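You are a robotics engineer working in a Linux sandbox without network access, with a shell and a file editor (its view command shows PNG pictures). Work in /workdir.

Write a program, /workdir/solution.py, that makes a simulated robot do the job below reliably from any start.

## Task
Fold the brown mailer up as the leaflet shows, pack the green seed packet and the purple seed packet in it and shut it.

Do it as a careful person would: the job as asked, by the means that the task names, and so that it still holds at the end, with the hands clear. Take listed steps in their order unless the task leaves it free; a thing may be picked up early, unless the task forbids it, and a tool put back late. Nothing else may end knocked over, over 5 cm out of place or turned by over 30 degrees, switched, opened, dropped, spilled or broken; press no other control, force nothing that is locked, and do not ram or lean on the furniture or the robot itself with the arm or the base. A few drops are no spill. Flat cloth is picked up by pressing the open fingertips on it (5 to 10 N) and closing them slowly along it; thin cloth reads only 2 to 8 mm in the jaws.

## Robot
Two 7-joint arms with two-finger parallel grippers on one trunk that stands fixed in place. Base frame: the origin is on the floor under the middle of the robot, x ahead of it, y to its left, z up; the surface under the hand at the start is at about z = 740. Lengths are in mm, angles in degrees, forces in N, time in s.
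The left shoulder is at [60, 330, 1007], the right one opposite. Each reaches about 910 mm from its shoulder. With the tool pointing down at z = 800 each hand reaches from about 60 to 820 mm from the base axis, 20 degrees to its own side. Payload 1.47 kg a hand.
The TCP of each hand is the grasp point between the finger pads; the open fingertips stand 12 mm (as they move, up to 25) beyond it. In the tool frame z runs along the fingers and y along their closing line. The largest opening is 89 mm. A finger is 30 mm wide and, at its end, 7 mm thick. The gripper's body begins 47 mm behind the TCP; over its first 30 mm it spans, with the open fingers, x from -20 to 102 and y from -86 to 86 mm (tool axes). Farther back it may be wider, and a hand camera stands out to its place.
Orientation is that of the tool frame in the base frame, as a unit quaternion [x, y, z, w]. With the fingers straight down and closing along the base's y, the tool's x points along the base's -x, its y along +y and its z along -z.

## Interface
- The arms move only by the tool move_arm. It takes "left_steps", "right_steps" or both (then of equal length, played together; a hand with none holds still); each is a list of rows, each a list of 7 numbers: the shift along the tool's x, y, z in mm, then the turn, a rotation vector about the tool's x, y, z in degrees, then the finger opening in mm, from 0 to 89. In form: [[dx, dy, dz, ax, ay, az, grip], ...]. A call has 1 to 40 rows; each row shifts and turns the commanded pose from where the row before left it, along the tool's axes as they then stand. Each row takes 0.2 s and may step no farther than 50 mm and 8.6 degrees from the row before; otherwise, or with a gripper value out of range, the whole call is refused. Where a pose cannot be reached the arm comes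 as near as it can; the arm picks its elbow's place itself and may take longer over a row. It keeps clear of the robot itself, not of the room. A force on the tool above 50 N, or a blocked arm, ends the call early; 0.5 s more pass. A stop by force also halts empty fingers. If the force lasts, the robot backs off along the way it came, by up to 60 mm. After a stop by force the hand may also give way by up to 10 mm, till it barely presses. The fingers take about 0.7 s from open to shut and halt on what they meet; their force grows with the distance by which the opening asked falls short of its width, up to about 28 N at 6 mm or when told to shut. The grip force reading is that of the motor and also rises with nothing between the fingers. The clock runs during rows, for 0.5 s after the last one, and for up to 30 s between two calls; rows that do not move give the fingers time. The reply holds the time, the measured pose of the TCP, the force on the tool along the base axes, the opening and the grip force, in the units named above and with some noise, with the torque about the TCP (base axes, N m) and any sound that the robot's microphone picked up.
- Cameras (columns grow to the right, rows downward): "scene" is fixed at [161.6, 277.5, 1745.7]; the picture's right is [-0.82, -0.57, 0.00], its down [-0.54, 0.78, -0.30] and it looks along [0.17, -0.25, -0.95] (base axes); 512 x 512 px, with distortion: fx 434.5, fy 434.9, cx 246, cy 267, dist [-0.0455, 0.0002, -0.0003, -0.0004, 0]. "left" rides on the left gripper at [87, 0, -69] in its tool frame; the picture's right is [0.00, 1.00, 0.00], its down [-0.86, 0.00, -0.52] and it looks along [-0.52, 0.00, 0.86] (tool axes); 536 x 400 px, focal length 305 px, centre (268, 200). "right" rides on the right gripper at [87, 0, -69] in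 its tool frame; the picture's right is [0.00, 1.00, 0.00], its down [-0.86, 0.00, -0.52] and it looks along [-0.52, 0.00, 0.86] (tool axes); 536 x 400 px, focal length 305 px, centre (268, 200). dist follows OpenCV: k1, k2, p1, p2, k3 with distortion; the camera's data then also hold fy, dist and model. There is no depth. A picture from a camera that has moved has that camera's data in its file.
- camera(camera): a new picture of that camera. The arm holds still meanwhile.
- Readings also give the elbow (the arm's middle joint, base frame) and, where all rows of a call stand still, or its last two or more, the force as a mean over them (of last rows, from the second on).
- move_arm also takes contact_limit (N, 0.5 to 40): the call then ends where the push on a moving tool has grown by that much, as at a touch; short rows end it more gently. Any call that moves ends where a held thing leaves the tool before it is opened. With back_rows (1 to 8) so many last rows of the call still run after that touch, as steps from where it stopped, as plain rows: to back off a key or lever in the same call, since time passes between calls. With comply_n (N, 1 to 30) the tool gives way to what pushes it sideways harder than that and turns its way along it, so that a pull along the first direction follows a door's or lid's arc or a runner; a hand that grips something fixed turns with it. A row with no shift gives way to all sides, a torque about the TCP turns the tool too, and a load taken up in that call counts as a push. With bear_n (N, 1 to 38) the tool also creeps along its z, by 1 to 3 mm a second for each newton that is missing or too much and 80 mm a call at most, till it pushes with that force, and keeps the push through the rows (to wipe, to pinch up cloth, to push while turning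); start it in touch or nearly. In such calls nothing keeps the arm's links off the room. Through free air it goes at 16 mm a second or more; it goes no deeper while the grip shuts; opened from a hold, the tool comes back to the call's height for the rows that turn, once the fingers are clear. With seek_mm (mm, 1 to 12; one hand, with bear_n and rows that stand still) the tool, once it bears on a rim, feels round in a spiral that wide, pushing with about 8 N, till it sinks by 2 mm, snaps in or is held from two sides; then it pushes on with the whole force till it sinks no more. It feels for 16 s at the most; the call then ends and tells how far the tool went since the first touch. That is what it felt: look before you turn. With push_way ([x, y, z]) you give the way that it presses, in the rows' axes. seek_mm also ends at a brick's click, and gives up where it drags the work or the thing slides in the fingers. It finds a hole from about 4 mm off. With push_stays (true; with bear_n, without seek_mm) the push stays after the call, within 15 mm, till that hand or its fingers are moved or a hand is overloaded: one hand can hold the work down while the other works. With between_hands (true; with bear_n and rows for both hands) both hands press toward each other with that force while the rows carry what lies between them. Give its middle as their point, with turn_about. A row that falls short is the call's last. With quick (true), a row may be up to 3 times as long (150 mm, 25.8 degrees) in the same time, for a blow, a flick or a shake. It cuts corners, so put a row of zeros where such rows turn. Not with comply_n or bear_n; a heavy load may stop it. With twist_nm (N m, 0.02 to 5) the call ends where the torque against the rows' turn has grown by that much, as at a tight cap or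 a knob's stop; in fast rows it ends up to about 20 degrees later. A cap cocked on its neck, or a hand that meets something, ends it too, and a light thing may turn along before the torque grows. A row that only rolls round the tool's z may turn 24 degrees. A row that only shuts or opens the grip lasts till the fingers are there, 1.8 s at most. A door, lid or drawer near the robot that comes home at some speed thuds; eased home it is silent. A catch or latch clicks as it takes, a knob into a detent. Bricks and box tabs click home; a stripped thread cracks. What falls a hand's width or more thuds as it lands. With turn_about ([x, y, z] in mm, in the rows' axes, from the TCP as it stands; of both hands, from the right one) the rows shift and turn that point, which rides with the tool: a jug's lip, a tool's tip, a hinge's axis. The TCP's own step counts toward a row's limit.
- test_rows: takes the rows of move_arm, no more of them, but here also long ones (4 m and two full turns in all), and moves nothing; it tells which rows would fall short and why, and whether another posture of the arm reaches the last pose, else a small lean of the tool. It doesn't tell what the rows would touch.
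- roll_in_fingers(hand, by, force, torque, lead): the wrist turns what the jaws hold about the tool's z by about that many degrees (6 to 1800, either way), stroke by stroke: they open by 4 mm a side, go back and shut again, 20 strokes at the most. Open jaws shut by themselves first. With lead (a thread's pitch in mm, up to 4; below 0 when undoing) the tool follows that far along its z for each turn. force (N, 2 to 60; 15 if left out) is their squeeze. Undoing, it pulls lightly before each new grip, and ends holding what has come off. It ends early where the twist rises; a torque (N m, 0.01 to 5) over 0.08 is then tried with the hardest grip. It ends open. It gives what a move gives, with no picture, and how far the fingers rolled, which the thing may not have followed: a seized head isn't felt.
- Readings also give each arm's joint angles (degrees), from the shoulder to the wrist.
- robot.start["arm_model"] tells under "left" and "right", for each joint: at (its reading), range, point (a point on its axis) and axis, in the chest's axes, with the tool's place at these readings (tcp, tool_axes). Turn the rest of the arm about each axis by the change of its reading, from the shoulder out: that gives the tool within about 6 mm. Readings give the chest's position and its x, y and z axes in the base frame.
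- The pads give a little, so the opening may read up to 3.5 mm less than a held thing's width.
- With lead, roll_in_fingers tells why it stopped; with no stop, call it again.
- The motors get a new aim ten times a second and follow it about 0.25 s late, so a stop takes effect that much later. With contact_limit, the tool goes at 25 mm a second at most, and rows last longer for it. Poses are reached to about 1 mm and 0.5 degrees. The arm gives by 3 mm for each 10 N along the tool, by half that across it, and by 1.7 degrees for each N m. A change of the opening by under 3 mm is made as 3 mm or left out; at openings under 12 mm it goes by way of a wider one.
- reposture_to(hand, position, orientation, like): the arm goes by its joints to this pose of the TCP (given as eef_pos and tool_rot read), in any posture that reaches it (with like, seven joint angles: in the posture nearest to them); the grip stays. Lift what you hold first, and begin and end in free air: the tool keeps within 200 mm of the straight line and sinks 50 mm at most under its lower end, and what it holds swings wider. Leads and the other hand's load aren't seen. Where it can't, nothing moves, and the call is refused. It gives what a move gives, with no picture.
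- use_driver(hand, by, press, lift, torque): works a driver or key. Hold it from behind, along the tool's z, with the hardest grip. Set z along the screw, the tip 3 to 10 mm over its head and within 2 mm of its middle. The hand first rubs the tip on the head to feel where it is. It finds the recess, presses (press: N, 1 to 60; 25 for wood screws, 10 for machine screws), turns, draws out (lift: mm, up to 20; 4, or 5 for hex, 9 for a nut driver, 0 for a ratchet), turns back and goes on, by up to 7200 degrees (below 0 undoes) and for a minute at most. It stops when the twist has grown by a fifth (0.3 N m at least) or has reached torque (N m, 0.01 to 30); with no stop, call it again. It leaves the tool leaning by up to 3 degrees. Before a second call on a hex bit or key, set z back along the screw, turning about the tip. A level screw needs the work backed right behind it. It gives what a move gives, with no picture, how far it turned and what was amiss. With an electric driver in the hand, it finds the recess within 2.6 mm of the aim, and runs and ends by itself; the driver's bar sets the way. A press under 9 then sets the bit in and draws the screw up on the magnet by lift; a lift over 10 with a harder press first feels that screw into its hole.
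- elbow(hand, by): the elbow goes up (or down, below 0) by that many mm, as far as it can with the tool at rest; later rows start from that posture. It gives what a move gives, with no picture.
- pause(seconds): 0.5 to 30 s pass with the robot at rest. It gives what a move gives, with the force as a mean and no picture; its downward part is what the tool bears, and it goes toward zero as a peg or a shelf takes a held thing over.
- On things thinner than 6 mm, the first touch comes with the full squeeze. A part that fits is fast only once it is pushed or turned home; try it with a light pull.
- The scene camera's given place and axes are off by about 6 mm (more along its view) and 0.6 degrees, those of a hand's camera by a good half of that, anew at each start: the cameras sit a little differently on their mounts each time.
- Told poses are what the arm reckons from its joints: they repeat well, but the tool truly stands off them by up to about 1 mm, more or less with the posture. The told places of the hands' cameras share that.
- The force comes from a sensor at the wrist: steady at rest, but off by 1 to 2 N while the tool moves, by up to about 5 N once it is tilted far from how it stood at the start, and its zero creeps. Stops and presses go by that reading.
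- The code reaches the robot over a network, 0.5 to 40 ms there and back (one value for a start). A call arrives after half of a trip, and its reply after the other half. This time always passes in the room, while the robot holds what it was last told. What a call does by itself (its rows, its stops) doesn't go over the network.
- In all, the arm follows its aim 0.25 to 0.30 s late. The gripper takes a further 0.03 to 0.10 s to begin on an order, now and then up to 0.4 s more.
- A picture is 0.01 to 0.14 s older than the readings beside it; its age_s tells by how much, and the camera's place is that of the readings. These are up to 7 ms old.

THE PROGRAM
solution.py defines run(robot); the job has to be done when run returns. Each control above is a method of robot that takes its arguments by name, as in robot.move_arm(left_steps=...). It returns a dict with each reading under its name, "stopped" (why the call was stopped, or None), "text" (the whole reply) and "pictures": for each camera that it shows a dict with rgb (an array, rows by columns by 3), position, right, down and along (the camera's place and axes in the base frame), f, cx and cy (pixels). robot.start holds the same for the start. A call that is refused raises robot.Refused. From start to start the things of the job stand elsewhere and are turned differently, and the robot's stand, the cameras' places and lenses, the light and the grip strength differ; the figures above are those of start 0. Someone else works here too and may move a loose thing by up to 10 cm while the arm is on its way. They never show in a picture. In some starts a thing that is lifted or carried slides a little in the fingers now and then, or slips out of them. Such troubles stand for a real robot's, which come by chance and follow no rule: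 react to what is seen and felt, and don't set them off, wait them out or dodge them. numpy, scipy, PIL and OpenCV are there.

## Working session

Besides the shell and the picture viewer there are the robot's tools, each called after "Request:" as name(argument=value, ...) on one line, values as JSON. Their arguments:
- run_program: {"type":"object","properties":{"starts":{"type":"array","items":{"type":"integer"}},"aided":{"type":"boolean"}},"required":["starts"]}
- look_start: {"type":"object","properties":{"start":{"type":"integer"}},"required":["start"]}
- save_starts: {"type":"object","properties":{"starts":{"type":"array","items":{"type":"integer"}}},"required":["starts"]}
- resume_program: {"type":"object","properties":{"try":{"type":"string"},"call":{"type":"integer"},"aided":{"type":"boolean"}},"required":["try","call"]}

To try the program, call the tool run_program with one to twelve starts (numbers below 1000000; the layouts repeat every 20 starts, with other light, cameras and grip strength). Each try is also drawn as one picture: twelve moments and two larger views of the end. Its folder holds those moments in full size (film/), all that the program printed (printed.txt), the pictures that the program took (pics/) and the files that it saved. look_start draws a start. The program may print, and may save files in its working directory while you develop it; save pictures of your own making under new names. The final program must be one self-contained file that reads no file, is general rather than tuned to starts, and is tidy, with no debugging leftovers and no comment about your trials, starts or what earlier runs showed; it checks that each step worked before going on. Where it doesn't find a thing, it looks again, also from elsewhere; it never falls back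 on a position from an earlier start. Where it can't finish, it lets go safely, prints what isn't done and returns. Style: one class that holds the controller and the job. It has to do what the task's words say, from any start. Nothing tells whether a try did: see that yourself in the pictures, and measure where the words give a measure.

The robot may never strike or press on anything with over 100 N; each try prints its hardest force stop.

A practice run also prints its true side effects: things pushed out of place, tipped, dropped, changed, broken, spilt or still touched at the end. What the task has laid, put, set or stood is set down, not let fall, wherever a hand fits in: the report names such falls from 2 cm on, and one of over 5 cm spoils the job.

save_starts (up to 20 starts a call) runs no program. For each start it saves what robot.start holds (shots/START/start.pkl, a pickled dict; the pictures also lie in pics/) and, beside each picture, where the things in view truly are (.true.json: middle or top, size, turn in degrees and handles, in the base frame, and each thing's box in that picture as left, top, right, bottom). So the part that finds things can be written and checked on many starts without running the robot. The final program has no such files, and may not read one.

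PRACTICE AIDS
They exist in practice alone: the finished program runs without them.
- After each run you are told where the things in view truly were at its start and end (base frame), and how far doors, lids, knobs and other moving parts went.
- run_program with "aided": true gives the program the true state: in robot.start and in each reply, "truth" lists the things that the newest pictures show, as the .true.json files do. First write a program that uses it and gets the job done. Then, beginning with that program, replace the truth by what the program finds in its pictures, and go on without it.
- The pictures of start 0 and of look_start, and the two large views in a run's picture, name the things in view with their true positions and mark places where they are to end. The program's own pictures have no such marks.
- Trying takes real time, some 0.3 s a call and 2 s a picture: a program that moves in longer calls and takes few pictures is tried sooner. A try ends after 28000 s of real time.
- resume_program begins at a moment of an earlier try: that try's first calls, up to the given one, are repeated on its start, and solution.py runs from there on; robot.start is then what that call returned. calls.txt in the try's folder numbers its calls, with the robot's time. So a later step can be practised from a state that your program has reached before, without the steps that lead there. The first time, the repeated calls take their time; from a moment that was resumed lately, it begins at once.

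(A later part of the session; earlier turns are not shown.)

```bash
cd /workdir && cat src/a_geometry.py src/b_poses.py
```

```text
"""Folds a roll-end mailer from its flat blank, packs two seed packets in it and shuts it.

Lengths are in mm, angles in degrees, forces in N. A hand pose is a tuple (TCP, tool axes,
finger opening). The mailer frame has its origin on the table under the middle of the base
panel, with u toward the lid, v to the left and z up; a place is its (x, y, yaw) on the table.
"""
import re
from contextlib import suppress

import cv2
import numpy as np
from scipy.optimize import minimize
from scipy.spatial.transform import Rotation

SIGN = {'left': 1, 'right': -1}
OTHER = {'left': 'right', 'right': 'left'}
COLOURS = ('green', 'purple')
X, Y, Z = np.eye(3)


# ------------------------------------------------------------------------------- geometry

def vec(*values):
    return np.array(values, float)


def sind(angle):
    return np.sin(np.radians(angle))


def cosd(angle):
    return np.cos(np.radians(angle))


def unit(v):
    return v / np.maximum(np.linalg.norm(v, axis=-1, keepdims=True), 1e-9)


def dot(a, b):
    return (a * b).sum(-1)


def wrap(angle):
    return (angle + 180) % 360 - 180


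def bearing(v):
    return np.degrees(np.arctan2(v[..., 1], v[..., 0]))


def turn(axis, angle):
    """Rotation matrix about a unit axis, or a stack of them for an array of angles."""
    x, y, z = axis
    cross = np.array([[0, -z, y], [z, 0, -x], [-y, x, 0]], float)
    angle = np.asarray(angle, float)[..., None, None]
    return np.eye(3) + sind(angle) * cross + (1 - cosd(angle)) * (cross @ cross)


def turn_between(a, b):
    """Rotation vector, in the axes a, that leads from the axes a to the axes b."""
    return Rotation.from_matrix(a.T @ b).as_rotvec(degrees=True)


def between(start, goal, count):
    """Poses in equal steps from start (left out) to goal, all with the goal's opening."""
    twist = turn_between(start[1], goal[1])
    return [(start[0] + k * (goal[0] - start[0]),
             start[1] @ Rotation.from_rotvec(k * twist, degrees=True).as_matrix(), goal[2])
            for k in np.arange(1, count + 1) / count]


def steps_between(start, goal, step, sweep):
    """How many steps of at most that many mm and degrees lead from one pose to another."""
    return int(max(np.linalg.norm(goal[0] - start[0]) / step,
                   np.linalg.norm(turn_between(start[1], goal[1])) / sweep) - 1e-6) + 1


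def rows_through(poses):
    """The rows of move_arm that lead from the first pose through the others."""
    return [[*map(float, a[1].T @ (b[0] - a[0])), *map(float, turn_between(a[1], b[1])), float(b[2])]
            for a, b in zip(poses, poses[1:])]


def grid(*axes):
    return np.stack(np.meshgrid(*axes, indexing='ij'), -1).reshape(-1, len(axes)).astype(float)


def spread(points, places):
    """Mailer-frame points as they lie at each of the places, z counted from the table."""
    places = np.atleast_2d(places)
    return points @ turn(Z, -places[:, 2]) + (places * (1, 1, 0))[:, None]


def apart(places, place):
    """How far places lie from another, a degree counting as much as 2.5 mm."""
    return np.linalg.norm((places - place) * (1, 1, 2.5), axis=-1)


def sample(image, pixels, outside=0):
    """Interpolated values of an image at an array of (column, row) points."""
    flat = pixels.reshape(-1, 2).astype(np.float32)
    padded = np.pad(flat, ((0, 1000 - len(flat) % 1000), (0, 0))).reshape(-1, 1000, 2)
    values = cv2.remap(image, padded, None, cv2.INTER_LINEAR, borderValue=outside)
    return values.reshape(-1)[:len(flat)].reshape(pixels.shape[:-1])


# ----------------------------------------------------------------------------- the mailer

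def cut_pattern():
    """Panels of the blank: name -> (parent, point on the hinge, hinge axis, flat outline)."""
    def mirrored(half):
        return half + [(u, -v) for u, v in half[::-1]]

    panels = {
        'base': (None, (0, 0), X, mirrored([(-49, 78.5), (49, 78.5)])),
        'front wall': ('base', (-49, 0), Y,
                       mirrored([(-49, 75), (-109, 75), (-109, 10.5), (-101.5, 7.5), (-99, 2)])),
        'back wall': ('base', (49, 0), -Y, mirrored([(49, 75), (110, 75)])),
        'lid': ('back wall', (110, 0), -Y, mirrored([(110, 67), (204.5, 67)])),
        'flap': ('lid', (204.5, 0), -Y,
                 mirrored([(204.5, 62), (239, 62), (248, 59), (254.5, 51.5), (257.5, 42)])),
    }
    ear = [(52, 75), (52, 115), (55, 119), (91.5, 119), (106.5, 93), (107, 75)]
    wing = [(113, 67), (113.5, 77), (119.5, 90), (133, 104.5), (151, 118), (178.5, 118), (197, 67)]
    for side, s in SIGN.items():
        for name, parent, hinge, outline in (
                ('front ear', 'front wall', 75, [(-u, v) for u, v in ear]),
                ('back ear', 'back wall', 75, ear),
                ('wall', 'base', 78.5, [(-50, 78.5), (50, 78.5), (50, 139.5), (-50, 139.5)]),
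                ('rim', side + ' wall', 139.5, [(-46, 139.5), (46, 139.5), (46, 146), (-46, 146)]),
                ('inner wall', side + ' rim', 146, [(-46, 146), (46, 146), (43, 204), (-43, 204)]),
                ('wing', 'lid', 67, wing)):
            panels[f'{side} {name}'] = (parent, (0, s * hinge), s * X, [(u, s * v) for u, v in outline])
    return panels


CARD = 3.0
PANELS = cut_pattern()
NAMES = list(PANELS)
PANEL_CORNERS = [np.array([(u, v, z) for u, v in outline for z in (0, CARD)]) for *_, outline in PANELS.values()]
PLAN_CORNER = vec(-115, -210)
PACKET = vec(80, 52, 18)
LATCHED = 74  # a side whose tab is not in its slot springs back far below this angle
TUCKED = 68  # and a lid whose flap is not inside the box, below this


def draw_plan():
    """The flat blank as a 1 mm map of panel numbers, -1 beside the card."""
    plan = np.full((420, 380), -1, np.int32)
    for number, (*_, outline) in enumerate(PANELS.values()):
        cv2.fillPoly(plan, [np.round(outline - PLAN_CORNER).astype(np.int32)], number)
    return plan


PLAN = draw_plan()


def panel_at(flat):
    column, row = np.moveaxis(np.round(flat[..., :2] - PLAN_CORNER), -1, 0)
    return PLAN[np.clip(row, 0, 419).astype(int), np.clip(column, 0, 379).astype(int)]


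def outline_samples():
    """Points along all panels' edges: panel number, flat point, outward normal, flutes showing."""
    found = []
    for number, (*_, outline) in enumerate(PANELS.values()):
        corners = np.c_[outline, np.full(len(outline), CARD / 2)]
        way_round = np.sign(cv2.contourArea(np.float32(outline), True))
        for a, b in zip(corners, np.roll(corners, -1, 0)):
            count = max(1, round(np.linalg.norm(b - a) / 5))
            normal = way_round * np.cross(unit(b - a), Z)
            found += [(number, a + (b - a) * (k + 0.5) / count, normal) for k in range(count)]
    numbers, points, normals = map(np.array, zip(*found))
    return numbers, points, normals, (panel_at(points + 1.6 * normals) < 0) & (np.abs(normals[:, 0]) > 0.7)


def face_samples(spacing):
    """Points all over the panels: panel number, flat point."""
    points = grid(np.arange(-105, 260, spacing), np.arange(-200, 205, spacing), [CARD / 2])
    numbers = panel_at(points)
    return numbers[numbers >= 0], points[numbers >= 0]


EDGE_PANEL, EDGE_POINT, EDGE_NORMAL, EDGE_FLUTED = outline_samples()
FACE_PANEL, FACE_POINT = face_samples(16)


def folded(angles):
    """Rotations and shifts that take each panel from the flat blank to the given fold angles."""
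    rotations, shifts = [np.eye(3)], [np.zeros(3)]
    for name in NAMES[1:]:
        parent, hinge, axis, _ = PANELS[name]
        rotation, shift = rotations[NAMES.index(parent)], shifts[NAMES.index(parent)]
        bend, hinge = turn(axis, angles.get(name, 0)), vec(*hinge, CARD / 2)
        rotations.append(rotation @ bend)
        shifts.append(rotation @ (hinge - bend @ hinge) + shift)
    return np.array(rotations), np.array(shifts)


def carried(shape, numbers, flat_points):
    rotations, shifts = shape
    return np.einsum('nij,nj->ni', rotations[numbers], flat_points) + shifts[numbers]


def mailer_points(shape):
    return np.vstack([carried(shape, EDGE_PANEL[::2], EDGE_POINT[::2]), carried(shape, FACE_PANEL, FACE_POINT)])


def hanging_on(name):
    """Numbers of a panel and of all that are hinged to it further out."""
    return [NAMES.index(name)] + [n for child in NAMES if PANELS[child][0] == name for n in hanging_on(child)]


def card_depth(shape, eye, rays):
    """How far each ray runs from the eye till it meets card; infinite where it meets none."""
    rotations, shifts = shape
    origin = np.einsum('kji,kj->ki', rotations, eye - shifts)[:, None]
    rays = rays @ rotations
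    depth = (CARD / 2 - origin[..., 2]) / (rays[..., 2] + 1e-9)
    hit = panel_at(origin + depth[..., None] * rays) == np.arange(len(NAMES))[:, None]
    return np.where(hit & (depth > 0), depth, np.inf).min(0)


# ------------------------------------------------------------------------------- the hand

CAMERA_AT = vec(87, 0, -69)
CAMERA_AXES = np.array([Y, (-cosd(31), 0, -sind(31)), (-sind(31), 0, cosd(31))])
LINK_RADII = vec(58, 45, 45, 48, 50, 50, 42, 60, 65, 68, 68)  # of the balls that stand for an arm
UNREACHABLE = -1000  # the room that an arm has at a pose which it cannot take
CORNERS = grid((-1, 1), (-1, 1), (-1, 1))
SKIN = np.array([p for p in grid((-1, 0, 1), *[(-1, -0.5, 0, 0.5, 1)] * 2) if abs(p).max() == 1])


def reach(opening):
    """How far the fingertips stand beyond the TCP."""
    return np.sqrt(55 ** 2 - (opening / 2 - 9) ** 2) - 30


def hand_boxes(pose):
    """The hand at a pose as boxes (middles, half sizes, axes); the last is the camera."""
    def bar(start, end, half_x, half_y):
        along = vec(0, *end) - vec(0, *start)
        axes = np.column_stack([X, np.cross(unit(along), X), unit(along)])
        return vec(0, *start) + along / 2, (half_x, half_y, np.linalg.norm(along) / 2), axes

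    position, axes, opening = pose
    tip, half, square = reach(opening), opening / 2, np.eye(3)
    knuckle_y = np.interp(opening, (0, 45, 89), (46, 65, 79))
    knuckle_z = np.interp(opening, (0, 45, 89), (-38, -50, -68))
    boxes = []
    for s in (-1, 1):
        boxes += [((0, s * (half + 3), tip - 20), (15.5, 3, 20), square),
                  ((0, s * (half + 6), tip - 26), (15.5, 6, 18), square),
                  bar((s * (half + 9), tip - 44), (s * (half + 28), tip - 63), 15, 7),
                  bar((s * (half + 9), tip - 44), (s * 20, -76), 14, 6),
                  bar((s * (half + 24), tip - 61), (s * (knuckle_y + 3), knuckle_z), 7, 6),
                  bar((s * knuckle_y, knuckle_z + 4), (s * 40, -88), 7, 6)]
    boxes += [((4, 0, -70), (25, 50, 23), square), ((1, 0, -122), (35, 48, 30), square),
              ((-46, 0, -101), (13, 17, 22), square), ((0, 0, -215), (38, 38, 65), square),
              ((55, 0, -110), (6, 6, 29), turn(Y, 59)), ((88, 0, -84), (15, 15, 15), turn(Y, -31))]
    middles, sizes, turns = (np.array(part, float) for part in zip(*boxes))
    return position + middles @ axes.T, sizes, axes @ turns


def box_points(boxes, pattern=SKIN):
    middles, sizes, axes = boxes
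    return (middles[:, None] + (pattern * sizes[:, None]) @ axes.transpose(0, 2, 1)).reshape(-1, 3)


def box_distances(boxes, points):
    """Distance of each point from the nearest box; below zero inside one."""
    middles, sizes, axes = boxes
    beyond = np.abs((points.reshape(-1, 3) - middles[:, None]) @ axes) - sizes[:, None]
    distances = np.linalg.norm(np.maximum(beyond, 0), axis=-1) + np.minimum(beyond.max(-1), 0)
    return distances.min(0).reshape(points.shape[:-1])


def arm_room(boxes, links, other_boxes, other_links):
    """Room between each arm's links and the other arm with its hand."""
    gaps = (np.linalg.norm(links[..., None, :] - other_links[..., None, :, :], axis=-1) - LINK_RADII).min(-1)
    gaps = np.min([gaps, box_distances(boxes, other_links), box_distances(other_boxes, links)], 0)
    return (gaps - LINK_RADII).min(-1)


def box_depth(boxes, eye, rays, margin):
    """How far each ray runs from the eye till it meets one of the boxes, grown by a margin."""
    middles, sizes, axes = boxes
    origin, rays = (eye - middles[:, None]) @ axes, rays @ axes + 1e-9
    a, b = (-sizes[:, None] - margin - origin) / rays, (sizes[:, None] + margin - origin) / rays
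    enter, leave = np.minimum(a, b).max(-1), np.maximum(a, b).min(-1)
    return np.where((enter < leave) & (enter > 0), enter, np.inf).min(0)


# ------------------------------------------------------------------------------ hand poses

def down(azimuth):
    """Tool axes with the fingers straight down and the camera on the side of the azimuth."""
    return turn(Z, azimuth) @ np.diag([1.0, -1.0, -1.0])


def lean(azimuth, tilt):
    """Rotation that leans the hand's body toward the azimuth."""
    return turn((-sind(azimuth), cosd(azimuth), 0), tilt)


def tips_at(point, axes, opening=0, toward=None, out=0):
    """Pose with the middle of the fingertips at a point.

    With toward, it is the tip of the finger that lies that way, out mm behind its pad.
    """
    aside = 0 if toward is None else (opening / 2 + out) * np.sign(axes[:, 1] @ toward)
    return vec(*point) - axes @ vec(0, aside, reach(opening)), axes, opening


def lowest_tip(pose):
    """The middle of the lowest edge of the fingertips."""
    position, axes, opening = pose
    corners = position + grid((-15, 15), (-opening / 2 - 5, opening / 2 + 5), [reach(opening)]) @ axes.T
    return corners[corners[:, 2] < corners[:, 2].min() + 2].mean(0)


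def pressing(point, axes, opening):
    return vec(*point) - lowest_tip((np.zeros(3), axes, opening)), axes, opening


def moved(pose, shift):
    return pose[0] + shift, pose[1], pose[2]


def opened(pose, opening):
    return pose[0], pose[1], opening


def swung(pose, pivot, rotation):
    return pivot + rotation @ (pose[0] - pivot), rotation @ pose[1], pose[2]


def looking(eye, target, azimuth, opening=0):
    """Pose whose camera looks from eye at target, the picture's top toward the azimuth."""
    along = unit(vec(*target) - eye)
    right = unit(np.cross(along, (cosd(azimuth), sind(azimuth), 0)))
    axes = np.array([right, np.cross(along, right), along]).T @ CAMERA_AXES
    return vec(*eye) - axes @ CAMERA_AT, axes, opening


# Poses in the mailer frame. s is +1 for the left hand or side and -1 for the right.

BASE_HOLD = pressing((42, 0, CARD), lean(0, 41) @ down(0), 89)
FRONT_HINGE = vec(-49, 0, CARD / 2)
FRONT_RETREAT = vec(-35, 0, 45)


def wall_pinch(s, full=False, winged=False):
    """In a full box the fingers stay above the packets; beside a folded wing, in the middle."""
    v, tilt = (0, 5) if winged else (40, 15)
    return tips_at((-49, v * s, 47 if full else 28), lean(90 * s, tilt) @ down(90 * s))


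def slide_hold(s):
    return pressing((0, 105 * s, CARD), down(0), 0)


def back_hold(s):
    return pressing((84, 45 * s, CARD), lean(90 * s, 20) @ lean(0, 25) @ down(0), 0)


def side_hold(s):
    return pressing((0, 172 * s, CARD), lean(90 * s, 12) @ down(90 * s), 60)


def rim_hold(s, winged=True):
    """Until the wing of that side is folded, there is room for shut fingers only."""
    u, opening = (-5, 60) if winged else (-18, 0)
    return tips_at((u, 86.5 * s, 62), lean(90 * s, 20) @ down(90 * s), opening)


def front_bite(s):
    """One pad against the edge of the flat front wall."""
    return tips_at((-109, 30 * s, 0), lean(180, 2.5) @ down(-90 * s), 89, -X)


def edge_raised(bite, angle):
    """The bite with the front wall lifted; the hand leans back, away from the one that holds."""
    edge = bite[0] - vec(44.5, 0, reach(89))
    return moved(swung(bite, edge, lean(180, angle / 5)), (60 - 60 * cosd(angle), 0, 60 * sind(angle) + 1))


def front_push(s, angle):
    """One finger driving the front wall over: first by its edge, then on its face."""
    axes = lean(180, 20) @ down(-90 * s)
    along, under = vec(-cosd(angle), 0, sind(angle)), vec(-sind(angle), 0, -cosd(angle))
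    hinge = FRONT_HINGE + Y * np.interp(angle, (60, 120), (30 * s, 0))
    if angle < 70:
        return tips_at(hinge + 60 * along + CARD / 2 * under + 12 * axes[:, 2], axes, 50, -X)
    return tips_at(hinge + 47 * along + CARD / 2 * under, axes, 24, -X)


def base_raised(pinch, angle):
    """The pinch on the front wall, with the base swung up about the back wall's crease."""
    shift = 98 * vec(1 - cosd(angle), 0, sind(angle))
    return moved(swung(pinch, FRONT_HINGE, turn(Y, 0.4 * angle)), shift)


def back_push(s, angle):
    """Shut fingers driving the back wall over: by the wing while the lid is in the way."""
    axes = lean(0, 20) @ down(90 * s)
    along, under = vec(cosd(angle), 0, sind(angle)), vec(sind(angle), 0, -cosd(angle))
    hinge = vec(49, s * np.interp(angle, (110, 130), (95, 0)), CARD / 2) + CARD / 2 * under
    if angle < 72:
        return tips_at(hinge + 143 * along + 20 * axes[:, 2], axes, 0, -X, 12)
    radius = np.interp(angle, (110, 135), (123, 47))
    return tips_at(hinge + radius * along, axes, 0, -X, np.interp(angle, (72, 110), (12, 6)))


def back_entry(s, angle):
    """The way in under the wing."""
    return [moved(back_push(s, angle), shift) for shift in ((14, 55 * s, 10), (14, 0, 0))]


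def back_retreat(s):
    return [moved(back_push(s, 135), shift) for shift in ((0, 0, 0), (50, 20 * s, 20), (105, 60 * s, 45))]


def back_righting(s):
    """From above, behind the wing, and on till the back wall stands upright."""
    behind = moved(back_push(s, 72), 14 * X)
    return [moved(behind, 50 * Z), behind, back_push(s, 85), back_push(s, 104)]


def flap_follower(angle, radius):
    """Where a fingertip 30 mm wide is while it swings a flap about an upright crease.

    Returns its distances in from the panel that bears the flap and out from the crease.
    """
    corner = -15 if angle <= 90 else 15
    return (radius * sind(angle) - CARD / 2 * cosd(angle) + corner,
            radius * cosd(angle) + CARD / 2 * sind(angle))


def ear_push(s, end, angle):
    """end is -1 for the front ear and +1 for the back ear."""
    inward, out = flap_follower(angle, 34 if angle <= 90 else np.interp(angle, (135, 155), (20, 30)))
    return tips_at((end * (49 - inward), s * (79.2 + out), 10), lean(90 * s, 45) @ down(180))


def ear_entry(s, end, angle):
    return moved(ear_push(s, end, angle), (0, 25 * s, 70))


def wing_push(s, angle, lid):
    inward, out = flap_follower(angle, 34)
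    give = -5 * cosd(angle) * (angle > 15) - 40 * sind(lid)
    return tips_at((49 - inward + give, s * (70.4 + out), 102), lean(90 * s, 55) @ down(180))


def side_pose(s, v, z, tilt, opening):
    """The tip of the inner finger at (v, z) in the cross-section of a side wall."""
    return tips_at((-16, s * v, z), lean(90 * s, tilt) @ down(180), opening, -s * Y, 3)


def tipped(pinch, s):
    """The pinch on the front wall, with the mailer tipped so that the side s is off the table."""
    return moved(swung(pinch, -78.5 * s * Y, turn(X, 10 * s)), 2 * Z)


def side_sweep(s):
    """Shut fingers go under the inner wall, stand the side up and tip the inner wall inward."""
    way = ((220, 26), (187, 26), (177, 48), (152.5, 80.5), (117, 99.5), (82, 97), (67, 89), (57.5, 82), (51.5, 74.5))
    return [side_pose(s, v, z, 45, 0) for v, z in way]


def side_backed(s, v, z, tilt):
    """The inner finger at (v, z), with the outer one against the upright wall."""
    room = 80.5 - v
    return side_pose(s, v, z, tilt, (room / cosd(tilt) if tilt > 0 else room * cosd(tilt) - (64 - z) * sind(tilt)) - 3)


def side_catch(s):
    """The open fingers stand the sprung side up again, the inner one passing over it."""
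    way = ((145, 71, 20, 60), (100, 72, 22, 60), (70, 72, 24, 60), (48, 70, 24, 60), (35, 70, 24, 52))
    return [side_pose(s, *point) for point in way] + [side_backed(s, 33, 68, 22)]


def rim_crease(s):
    """Pressed close to the rim, the side bends at the rim's outer crease alone."""
    way = ((40, 68, 22), (44, 64, 20), (45.5, 60, 17), (47, 56.5, 15), (48.5, 53, 14))
    return [side_backed(s, *point) for point in way]


def side_roll(s):
    """The inner finger rolls the inner wall down over the ears.

    It slides toward the rim meanwhile, as a fingertip that is dragged the other way curls up.
    """
    way = ((46, 63, 18), (27, 72, 22), (27.5, 58, 17), (33, 46.5, 11), (41, 38, 4), (51, 31, -3), (47, 21.5, -6),
           (52, 19.5, -6), (58, 19, -5), (63, 18, -4))
    return [side_backed(s, *point) for point in way]


def side_clamp(s):
    return [tips_at((-16, s * v, 18), lean(90 * s, tilt) @ down(180)) for v, tilt in ((73.5, -3.5), (75, 0))]


def over_rim(s):
    return [tips_at((-18, 74 * s, 94), down(azimuth * s)) for azimuth in (110, 90, 60, 140)]


def upright(angle):
    """Direction in the lid's cross-section, leaning from the vertical toward the front."""
    return vec(-sind(angle), 0, cosd(angle))


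LID_HINGE = vec(49, 0, 62.5)
LID_LENGTH = 94.5


def flap_pinch(s, lid, tilt, opening=0):
    point = LID_HINGE + LID_LENGTH * upright(lid) + 22 * upright(tilt) + 5 * s * Y
    return tips_at(point, lean(180, tilt) @ down(90 * s), opening)


def lid_push(lid):
    """Shut fingers behind the lid."""
    u, _, z = LID_HINGE + 80 * upright(lid) + CARD / 2 * upright(lid - 90)
    return tips_at((max(u, 50.5 - LID_LENGTH * sind(lid)) + 15.5, 0, z), down(0))


def lid_lift(lid, flap):
    """Shut fingers in front of the flap's end."""
    return tips_at(LID_HINGE + LID_LENGTH * upright(lid) + 53 * upright(lid + flap) - vec(15, 0, 20), down(0))


def tuck_grip(s, lid, flap, tilt, radius=35, slack=0):
    """One fingertip on the flap and the other on the lid, so that the opening sets the bend."""
    point = LID_HINGE + LID_LENGTH * upright(lid) + radius * upright(lid + flap) \
        + CARD / 2 * upright(lid + flap - 90)
    normal = upright(lid - 90)
    opening = (CARD / 2 - (point - LID_HINGE) @ normal) / (upright(tilt - 90) @ normal)
    point = point + slack / 2 * upright(tilt + 90) + 5 * s * Y
    return tips_at(point, lean(180, tilt) @ down(90 * s), min(89, opening + slack), -X)


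def tuck_way(s, lid=0):
    """The flap is bent past the square, so that its end comes down inside the front wall."""
    way = ((33, 76, -14), (37, 89, -5), (42, 102, 3), (47, 113, 10), (53, 117, 15), (59, 116, 18),
           (64, 112, 20, 32))
    return [tuck_grip(s, *point) for point in way if point[0] > min(lid, 50) - 3]


def lid_press(s, lid, radius, tilt, opening=75):
    """The back finger on the lid, the front finger clear of the front wall."""
    point = LID_HINGE + radius * upright(lid) + CARD / 2 * upright(lid - 90) + 5 * s * Y
    return tips_at(point, lean(180, tilt) @ down(90 * s), opening, X)


def lid_way(s):
    """The fingers open by degrees, or the lid would spring back before the hand follows it."""
    way = ((65, 53, 20, 49), (66, 53, 19.5, 54), (67, 53, 19, 59), (68, 53, 18, 64), (69, 54, 16, 69), (71, 56, 14),
           (76, 65, 7), (83, 75, 0), (87, 80, 0))
    return [lid_press(s, *point) for point in way]


def packet_grip(x, y, yaw, bottom, opening):
    """Fingers on the long sides of a packet; the hand leans toward its camera, clear of the lid."""
    position, axes, _ = tips_at((x, y, bottom + 7), lean(yaw, 15) @ down(yaw), PACKET[1])
    return position, axes, opening


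def dragging(point, azimuth):
    return pressing(point, lean(azimuth, 20) @ down(azimuth), 0)


def needs(step, s):
    """What a step asks of the mailer's place, done by the hand on the side s.

    Returns that hand's strokes, each with the pose of the hand that holds meanwhile, and the
    points under which there has to be table.
    """
    pinch, base = wall_pinch(-s, step == 'wing'), [(-40, -60), (-40, 60), (45, -60), (45, 60)]
    wing = [moved(wing_push(s, 0, 0), (14, 40 * s, 10)), wing_push(s, 165, 0)]
    if step == 'front':
        push = [moved(front_bite(s), 70 * Z), front_bite(s)] + [front_push(s, a) for a in (15, 90, 150)]
        push.append(moved(front_push(s, 65), FRONT_RETREAT))
        return [(push, BASE_HOLD)], base + [(-120, 15 * s), (-120, 45 * s)]
    if step == 'back':
        swing = [base_raised(wall_pinch(s), a) for a in (0, 50, 100)]
        push = back_entry(s, 20) + [back_push(s, a) for a in (70, 110, 145)] + back_retreat(s)[1:]
        return ([(swing, back_hold(-s)), (swing[:1], side_hold(-s)), (push, side_hold(-s))],
                base + [(-35, -175 * s), (35, -175 * s)])
    if step == 'ears':
        return [([ear_entry(s, end, -50)] + [ear_push(s, end, a) for a in (-50, 0, 45, 165)], pinch)
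                for end in (-1, 1)], base
    if step == 'side':
        sweep = side_sweep(s)
        strokes = ([moved(sweep[0], 60 * Z), sweep[0], sweep[4], sweep[-1]],
                   side_catch(s)[::2] + side_roll(s)[2::3], back_righting(s)[::3])
        return [(sweep[:1], tipped(pinch, s))] + [(stroke, pinch) for stroke in strokes], base
    if step == 'wing':
        return [(wing, pinch)], base
    if step == 'lid':
        crease = [moved(flap_pinch(s, 0, 20, 56), (-17, 0, 47)), flap_pinch(s, 0, 0, 56), flap_pinch(s, -90, 30)]
        push = [moved(lid_push(-47), (14, 0, z)) for z in (70, 0)] + [lid_push(70)]
        tuck = [tuck_grip(s, 30, 62, -20), tuck_way(s)[-1], lid_way(s)[-1]]
        return [(stroke, rim_hold(-s)) for stroke in (wing, crease, push, tuck)], base
    if step == 'pack':
        way = [packet_grip(u, v, 180, z, 52) for u, v, z in ((0, 165 * s, 25), (-12, 0, 82), (0, 0, CARD))]
        return [(way, None)], base + [(-30, 190 * s)]
    if step == 'drag':
        return [([dragging((0, 40 * s, 100), 130 * s), dragging((0, 0, 20), 130 * s)], rim_hold(-s, False))], base
    return [], base


# ------------------------------------------------------------------------- map of the table

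CELL = 5
MAP_CORNER = vec(0, -800)
MAP_POINTS = (grid(np.arange(200), np.arange(320)) * CELL + MAP_CORNER).reshape(200, 320, 2)
WORK_PLACES = grid(np.arange(280, 561, 15), np.arange(-200, 361, 15), np.arange(-40, 61, 10))


def map_value(image, points):
    cells = np.round((points[..., :2] - MAP_CORNER) / CELL).astype(int)
    return image[np.clip(cells[..., 0], 0, image.shape[0] - 1), np.clip(cells[..., 1], 0, image.shape[1] - 1)]


def map_of(points):
    image = np.zeros(MAP_POINTS.shape[:2], np.uint8)
    cells = np.round((points[..., :2].reshape(-1, 2) - MAP_CORNER) / CELL).astype(int)
    image[tuple(np.clip(cells, 0, np.array(image.shape) - 1).T)] = 1
    return image > 0


def distance_to(mask):
    return CELL * cv2.distanceTransform(np.uint8(~mask), cv2.DIST_L2, 5)


def underside(points):
    """The lowest of the points over each square of a grid."""
    points = points[np.argsort(points[:, 2])]
    return points[np.unique(np.round(points[:, :2] / 8), axis=0, return_index=True)[1]]


def packet_points(place):
    return spread(grid(np.linspace(-40, 40, 17), np.linspace(-26, 26, 11), [PACKET[2]]), place)[0]
```

```bash
cd /workdir && cat src/c_motion.py
```

```text
class Packer:
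    """The controller and the job. A step that doesn't work out raises RuntimeError."""

    def __init__(self, robot):
        self.robot = robot
        self.troubles = RuntimeError, ValueError, robot.Refused
        self.reading = robot.start
        self.arms = {hand: self.read_arm(hand) for hand in SIGN}
        self.aim = {hand: self.measured(hand) for hand in SIGN}
        self.zero = {hand: np.zeros(3) for hand in SIGN}
        self.duty = dict.fromkeys(SIGN)
        self.load = dict.fromkeys(SIGN)
        self.seated = np.zeros(2)
        self.clicked = False
        self.white = {hand: np.ones(3) for hand in SIGN}
        self.mount = {hand: np.zeros(6) for hand in SIGN}
        self.table = 740.0
        self.blocked = np.ones(MAP_POINTS.shape[:2], bool)
        self.support = ~self.blocked
        self.heights = np.full(self.blocked.shape, 120.0)
        self.place = None
        self.angles = dict.fromkeys(NAMES, 0.0)
        self.packets = {}
        self.packed = []
        self.done = set()
        self.locked = {side + ' rim' for side in SIGN}
        self.shunned = []

    # ------------------------------------------------------------------------- kinematics

    def read_arm(self, hand):
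        model = self.robot.start['arm_model'][hand]
        chest, axes = vec(*self.robot.start['chest position']), np.array(self.robot.start['chest axes'])
        return dict(at=vec(*model['at']), range=np.array(model['range']),
                    point=np.array(model['point']) @ axes + chest, axis=unit(np.array(model['axis']) @ axes),
                    tcp=vec(*model['tcp']) @ axes + chest, tool=(np.array(model['tool_axes']) @ axes).T)

    def forward(self, hand, joints):
        """TCPs, tool axes, and points and directions of the joints' axes, for rows of joint angles."""
        arm = self.arms[hand]
        rotation, shift = np.tile(np.eye(3), (len(joints), 1, 1)), np.zeros((len(joints), 3))
        points, axes = [], []
        for point, axis, angle in zip(arm['point'], arm['axis'], (joints - arm['at']).T):
            points.append(rotation @ point + shift)
            axes.append(rotation @ axis)
            rotation = rotation @ turn(axis, angle)
            shift = points[-1] - rotation @ point
        return rotation @ arm['tcp'] + shift, rotation @ arm['tool'], np.stack(points, 1), np.stack(axes, 1)

    def solve(self, hand, positions, tools):
        """Joint angles with the elbow up for rows of tool poses, and the degrees they have to spare."""
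        arm = self.arms[hand]
        joints = np.tile(vec(0, 0, 0, 110, 0, 70, 0), (len(positions), 1))
        joints[:, 0] = bearing(positions - 250 * tools[:, :, 2] - arm['point'][0]) * np.sign(arm['axis'][0, 2])
        _, now, _, axes = self.forward(hand, joints)
        joints[:, 6] = np.degrees(np.arctan2(dot(np.cross(now[:, :, 0], tools[:, :, 0]), axes[:, 6]),
                                             dot(now[:, :, 0], tools[:, :, 0])))
        used = [0, 1, 3, 4, 5, 6]
        for _ in range(16):
            tcp, now, points, axes = self.forward(hand, joints)
            miss = np.c_[(positions - tcp) / 300, Rotation.from_matrix(tools @ now.transpose(0, 2, 1)).as_rotvec()]
            slopes = np.concatenate([np.cross(axes, tcp[:, None] - points) / 300, axes], 2)[:, used]
            change = np.degrees(np.linalg.solve(slopes @ slopes.transpose(0, 2, 1) + 1e-3 * np.eye(6),
                                                slopes @ miss[..., None])[..., 0])
            joints[:, used] += change * np.minimum(1, 20 / (np.abs(change).max(1, keepdims=True) + 1e-9))
        joints[:, 6] = wrap(joints[:, 6])
        # The elbow must not come straight, nor the wrist in line with the forearm.
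        low = np.maximum(arm['range'][:, 0], (-180, -180, -180, 22, -180, 5, -180))
        spare = np.minimum(joints - low, arm['range'][:, 1] - joints).min(1)
        wrist_out = np.linalg.norm((points[:, 4:] - arm['point'][0])[..., :2], axis=-1).min(1)
        sound = (np.linalg.norm(miss, axis=1) < 0.01) & (wrist_out > 150) & (points[:, 4:, 0].min(1) > 60)
        return joints, np.where(sound, spare, -1)

    def posture(self, hand, pose):
        return self.solve(hand, pose[0][None], pose[1][None])[0][0]

    def spare(self, hand, poses):
        return self.solve(hand, np.array([p[0] for p in poses]), np.array([p[1] for p in poses]))[1]

    def joints(self, hand):
        return vec(*self.reading[hand + '_joint angles'])

    def links(self, hand, joints):
        """Points along the forearm, at the flange and the elbow, and along the upper arm, for rows of joint angles."""
        _, _, points, axes = self.forward(hand, joints)
        shoulder, _, upper, elbow, wrist, _, flange = np.split(points, 7, axis=1)
        up = axes[:, 4:5] * np.sign(dot(axes[:, 4:5], elbow - wrist))[..., None]
        return np.concatenate([wrist + np.arange(0, 301, 60)[:, None] * up, flange, elbow,
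                               shoulder + vec(0.3, 0.65, 1)[:, None] * (upper - shoulder)], 1)

    # ----------------------------------------------------------------------------- moving

    def call(self, control, **arguments):
        """Calls a control of the robot, and keeps its readings and what it has heard."""
        reply = getattr(self.robot, control)(**arguments)
        self.clicked |= 'click' in reply['text']
        if 'left_eef_pos' in reply:
            self.reading = reply
        return reply

    def measured(self, hand):
        return (vec(*self.reading[hand + '_eef_pos']), Rotation.from_quat(self.reading[hand + '_tool_rot']).as_matrix(),
                float(np.clip(self.reading[hand + '_width'], 0, 89)))

    def world(self, pose, place=None):
        x, y, yaw = self.place if place is None else place
        return moved(swung(pose, np.zeros(3), turn(Z, yaw)), (x, y, self.table))

    def local(self, pose):
        x, y, yaw = self.place
        return swung(moved(pose, -vec(x, y, self.table)), np.zeros(3), turn(Z, -yaw))

    def tare(self, hand):
        self.zero[hand] = vec(*self.reading[hand + '_wrist_force'])

    def force(self, hand):
        """The force on a hand since it was tared, in the mailer's axes."""
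        return turn(Z, -self.place[2]) @ (vec(*self.reading[hand + '_wrist_force']) - self.zero[hand])

    def move(self, paths, step=30, sweep=8, rest=0, limit=None):
        """Leads hands together through base-frame poses. False if a push of limit N ended it."""
        ends = {hand: [self.aim[hand]] for hand in paths}
        for goals in zip(*paths.values()):
            count = max(steps_between(way[-1], goal, step, sweep) for way, goal in zip(ends.values(), goals))
            for way, goal in zip(ends.values(), goals):
                way += between(way[-1], goal, count)
        ends = {hand: way[1:] + way[-1:] * rest for hand, way in ends.items()}
        options = {} if limit is None else {'contact_limit': limit}
        while any(ends.values()):
            rows = {hand + '_steps': rows_through([self.aim[hand]] + way[:40]) for hand, way in ends.items()}
            self.call('move_arm', **rows, **options)
            why = self.reading['stopped'] or ('out of reach' in self.reading['text'] and 'a pose is out of reach')
            row = re.search(r'row (\d+)', why or '')
            played = int(row.group(1)) if row else 40
            self.aim.update({hand: way[:played][-1] for hand, way in ends.items()})
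            if why:
                rest_of_way = {hand: way[played - 1:] or way[-1:] for hand, way in ends.items()}
                return not self.after_stop(why, paths, limit) and self.move(rest_of_way, step, sweep, 0, limit)
            ends = {hand: way[40:] for hand, way in ends.items()}
        return True

    def after_stop(self, why, moving, limit):
        """A stop takes the push off both hands: renews the holder's. True if it was a touch."""
        meant = dict(self.aim)
        self.aim = {hand: opened(self.measured(hand), meant[hand][2]) for hand in SIGN}
        touch = bool(limit) and 'changed' in why
        if 'held thing left' in why:
            if any(self.load[hand] for hand in moving):
                raise RuntimeError('the packet slipped out of the fingers')
            if any(self.duty[hand] == 'pinch' and self.reading[hand + '_width'] < 1.2 for hand in moving):
                raise RuntimeError('the front wall slipped out of the fingers')
        elif not touch:
            if 'reach' in why or 'blocked' in why:
                self.shun_place()
            raise RuntimeError(why)
        for hand in SIGN:
            if self.duty[hand] and hand not in moving:
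                self.move({hand: [meant[hand]]})
        return touch

    def shun_place(self):
        """The next try of this step is to have the mailer stand elsewhere."""
        if self.place is not None:
            self.shunned.append(self.place)

    def go(self, hand, poses, **options):
        """Leads a hand through mailer-frame poses."""
        return self.move({hand: [self.world(pose) for pose in poses]}, **options)

    def ease(self, hand, poses, limit=12, **options):
        """The same, where nothing should resist."""
        if not self.go(hand, poses, limit=limit, **options):
            raise RuntimeError(f'the {hand} hand met something in its way')

    def nudge(self, hand, shift, **options):
        return self.go(hand, [moved(self.local(self.aim[hand]), shift)], **options)

    def set_grip(self, hand, opening):
        self.move({hand: [opened(self.aim[hand], opening)]}, rest=3)
        return self.reading[hand + '_width']

    def bear(self, hand, push, level=True):
        """Creeps until the hand presses down with that force; with level, without a side force."""
        give = vec(0.15 * level, 0.15 * level, 0.28)
        for _ in range(8):
            miss = push * Z - self.force(hand)
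            if abs(miss[2]) < max(1, 0.15 * push) and np.abs(miss * give).max() < 0.7:
                return
            self.nudge(hand, np.clip(-give * miss, -4, 4))
        if self.force(hand)[2] < 0.25 * push:
            raise RuntimeError(f'the {hand} hand found nothing to press on')

    def clearances(self, hand, poses):
        """For each base-frame pose: the room to the mailer, the other hand, its arm and the table."""
        other = OTHER[hand]
        mailer = np.zeros((1, 3)) if self.place is None else mailer_points(self.shape())
        fellow, links = hand_boxes(self.aim[other]), self.links(other, self.joints(other)[None])[0]
        joints, spare = self.solve(hand, np.array([p[0] for p in poses]), np.array([p[1] for p in poses]))
        heights = self.with_packets(self.heights)
        for pose, own_links, degrees in zip(poses, self.links(hand, joints), spare):
            boxes = hand_boxes(pose)
            if self.load[hand]:
                held = (pose[0] + 17 * pose[1][:, 2], PACKET / 2, pose[1] @ turn(Y, 15))
                boxes = [np.concatenate([part, [extra]]) for part, extra in zip(boxes, held)]
            skin = box_points(boxes)
            yield vec(box_distances(boxes, mailer).min(), box_distances(boxes, box_points(fellow)).min(),
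                      arm_room(boxes, own_links, fellow, links) if degrees > 0 else UNREACHABLE,
                      (skin[:, 2] - self.table - map_value(heights, skin)).min())

    def detours(self, hand, start, goal, free, thorough):
        """Ways to try: (pose after the start, pose before the goal, least height, bulge between them)."""
        homeward = unit((self.arms[hand]['point'][0] - (start[0] + goal[0]) / 2) * (0.3, 1, 0))
        if not thorough:
            if self.load[hand]:
                for height, aside in grid((0, 110), (0, 50, -50, 100, -100, 150, -150)):
                    yield start, goal, height, aside * unit(np.cross(goal[0] - start[0], Z))
            for back, height, aside in ((0, 0, 0), (0, 110, 0), (0, 180, 0), (70, 0, 0), (70, 180, 0), (0, 260, 0),
                                        (0, 180, 110), (70, 260, 0), (70, 180, 110), (0, 260, 110), (70, 260, 110)):
                out, into = (moved(p, -back * (p[0][2] < self.table + 180) * p[1][:, 2]) for p in (start, goal))
                yield out, into, height, aside * homeward
            return
        chance = np.random.default_rng(0)
        shifts = chance.uniform((-150, -150, 0), (150, 150, 120), (30, 3))
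        outs, intos = ([end] + [moved(end, shift) for shift in shifts if free([end, moved(end, shift)])]
                       for end in (start, goal))
        for _ in range(80):
            yield (outs[chance.integers(len(outs))], intos[chance.integers(len(intos))],
                   chance.choice((0, 0, 180, 260, 320)), chance.uniform(0, 150) * homeward + chance.uniform(0, 60) * Z)

    def reaches(self, hand, way):
        """Whether the arm, as it stands, can follow these base-frame poses."""
        rows = rows_through([self.aim[hand]] + way)
        return 'fall short' not in self.call('test_rows', **{hand + '_steps': rows})['text']

    def route(self, hand, goal, thorough=False):
        """A free way to a base-frame pose, or None. The wrist turns as its joints allow."""
        start, first = self.aim[hand], self.joints(hand)
        last, spare = self.solve(hand, goal[0][None], goal[1][None])
        at_start, at_goal = self.clearances(hand, [start, goal])
        if spare[0] < 3 or (at_goal[:3] < (0, 0, 12)).any():
            return None

        def free(way):
            # A hand that starts or ends in a tight spot may be as close on its way out or in.
            poses = [p for a, b in zip(way, way[1:]) for p in between(a, b, steps_between(a, b, 25, 15))]
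            if self.load[hand] and not thorough and not map_value(self.support, np.array([p[0] for p in poses])).all():
                return False
            for pose, room in zip(poses, self.clearances(hand, poses)):
                allowed = [ends - 3 + 0.15 * np.linalg.norm(pose[0] - end[0])
                           for ends, end in ((at_start, start), (at_goal, goal))]
                if (room < np.minimum(14, np.minimum(*allowed))).any():
                    return False
            return True

        shares = np.linspace(0, 1, 11)
        tools = self.forward(hand, first + shares[:, None] * (last - first))[1]
        tools = [start[1], *Rotation.from_matrix(tools[1:-1]).as_matrix(), goal[1]]
        for out, into, height, bulge in self.detours(hand, start, goal, free, thorough):
            a, b = (p + max(0, self.table + height - p[2]) * Z for p in (out[0], into[0]))
            way = [(a + k * (b - a) + min(1, 4 * k, 4 - 4 * k) * bulge, tool, goal[2] if k else start[2])
                   for k, tool in zip(shares, tools)]
            way = [start, out, *way, into, goal]
            if free(way):
                way = [pose for before, pose in zip(way, way[1:])
                       if np.linalg.norm(pose[0] - before[0]) > 0.1 or pose[1] is not before[1]] or [goal]
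                if self.reaches(hand, way):
                    return way
        return None

    def travel(self, hand, *goals):
        """Takes a hand through free air to the first of the base-frame poses that it can get to."""
        self.let_go(hand)
        for thorough in (False, False, True):
            way = next(filter(None, (self.route(hand, goal, thorough) for goal in goals)), None)
            if way:
                self.move({hand: way}, step=25 if self.load[hand] else 45, sweep=8.5, rest=1)
                self.straighten(hand, way[-1])
                self.aim[hand] = opened(self.measured(hand), way[-1][2])
                return
            if not self.duty[OTHER[hand]]:
                self.withdraw(OTHER[hand])
        self.shun_place()
        raise RuntimeError(f'the {hand} hand finds no free way')

    def straighten(self, hand, pose):
        """Takes the arm by its joints to a pose in free air, unless its elbow is up there already."""
        position, axes, _ = pose
        joints = self.posture(hand, pose)
        if np.abs(joints - self.joints(hand)).max() > 30 and not self.load[hand]:
            with suppress(self.robot.Refused):
                self.call('reposture_to', hand=hand, position=position.tolist(), like=joints.tolist(),
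                          orientation=Rotation.from_matrix(axes).as_quat().tolist())
                self.aim[hand] = opened(pose, self.aim[hand][2])

    def home(self, hand):
        s = SIGN[hand]
        aside = 420 if self.place is None else max(420, s * self.place[1] + 280)
        return vec(330, aside * s, self.table + 330), down(0), self.aim[hand][2]

    def withdraw(self, hand):
        """Takes a hand off the work, up and out of the way."""
        self.let_go(hand)
        goal = self.home(hand)
        if np.linalg.norm(self.aim[hand][0] - goal[0]) > 5:
            way = self.route(hand, goal) or self.route(hand, goal, thorough=True)
            self.move({hand: way or []}, step=45, sweep=8.5)

    def draw_out(self, hand):
        """Draws a hand back and up; if a joint is at its limit, the wrist turns away from that meanwhile."""
        position, axes, opening = self.aim[hand]
        now, at_home = self.joints(hand), self.posture(hand, self.home(hand))
        joints = now + vec(0, 0.15, 0.3)[:, None] * (at_home - now)
        goals = [(position + 35 * Z - 50 * axes[:, 2], tool, opening) for tool in self.forward(hand, joints)[1]]
        self.move({hand: [next((goal for goal in goals if self.reaches(hand, [goal])), goals[-1])]}, step=12)

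    def unwind(self, hand):
        """Takes an arm whose elbow has swung round up and home."""
        if np.abs(self.posture(hand, self.aim[hand]) - self.joints(hand)).max() > 30:
            for _ in range(3):
                if self.aim[hand][0][2] < self.table + 270:
                    self.draw_out(hand)
            self.straighten(hand, self.home(hand))

    def back_off(self):
        """Lets go of everything and draws both hands out of the work, for a fresh try."""
        for hand in sorted(SIGN, key=lambda h: self.duty[h] is not None):
            try:
                self.aim[hand] = opened(self.measured(hand), self.aim[hand][2])
                if self.load[hand] and self.reading[hand + '_width'] > 10:
                    self.move({hand: [moved(self.aim[hand], (self.table - self.aim[hand][0][2]) * Z)]}, limit=4)
                    self.set_grip(hand, 62)
                elif self.aim[hand][2] < 10 and self.reading[hand + '_width'] > 1.5:
                    self.set_grip(hand, self.reading[hand + '_width'] + 18)
                self.packets.pop(self.load[hand], None)
                self.load[hand] = self.duty[hand] = None
                if self.aim[hand][0][2] < self.table + 200:
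                    self.draw_out(hand)
                self.unwind(hand)
            except self.troubles as trouble:
                print(f'backing off: {trouble}')
            self.load[hand] = self.duty[hand] = None
```

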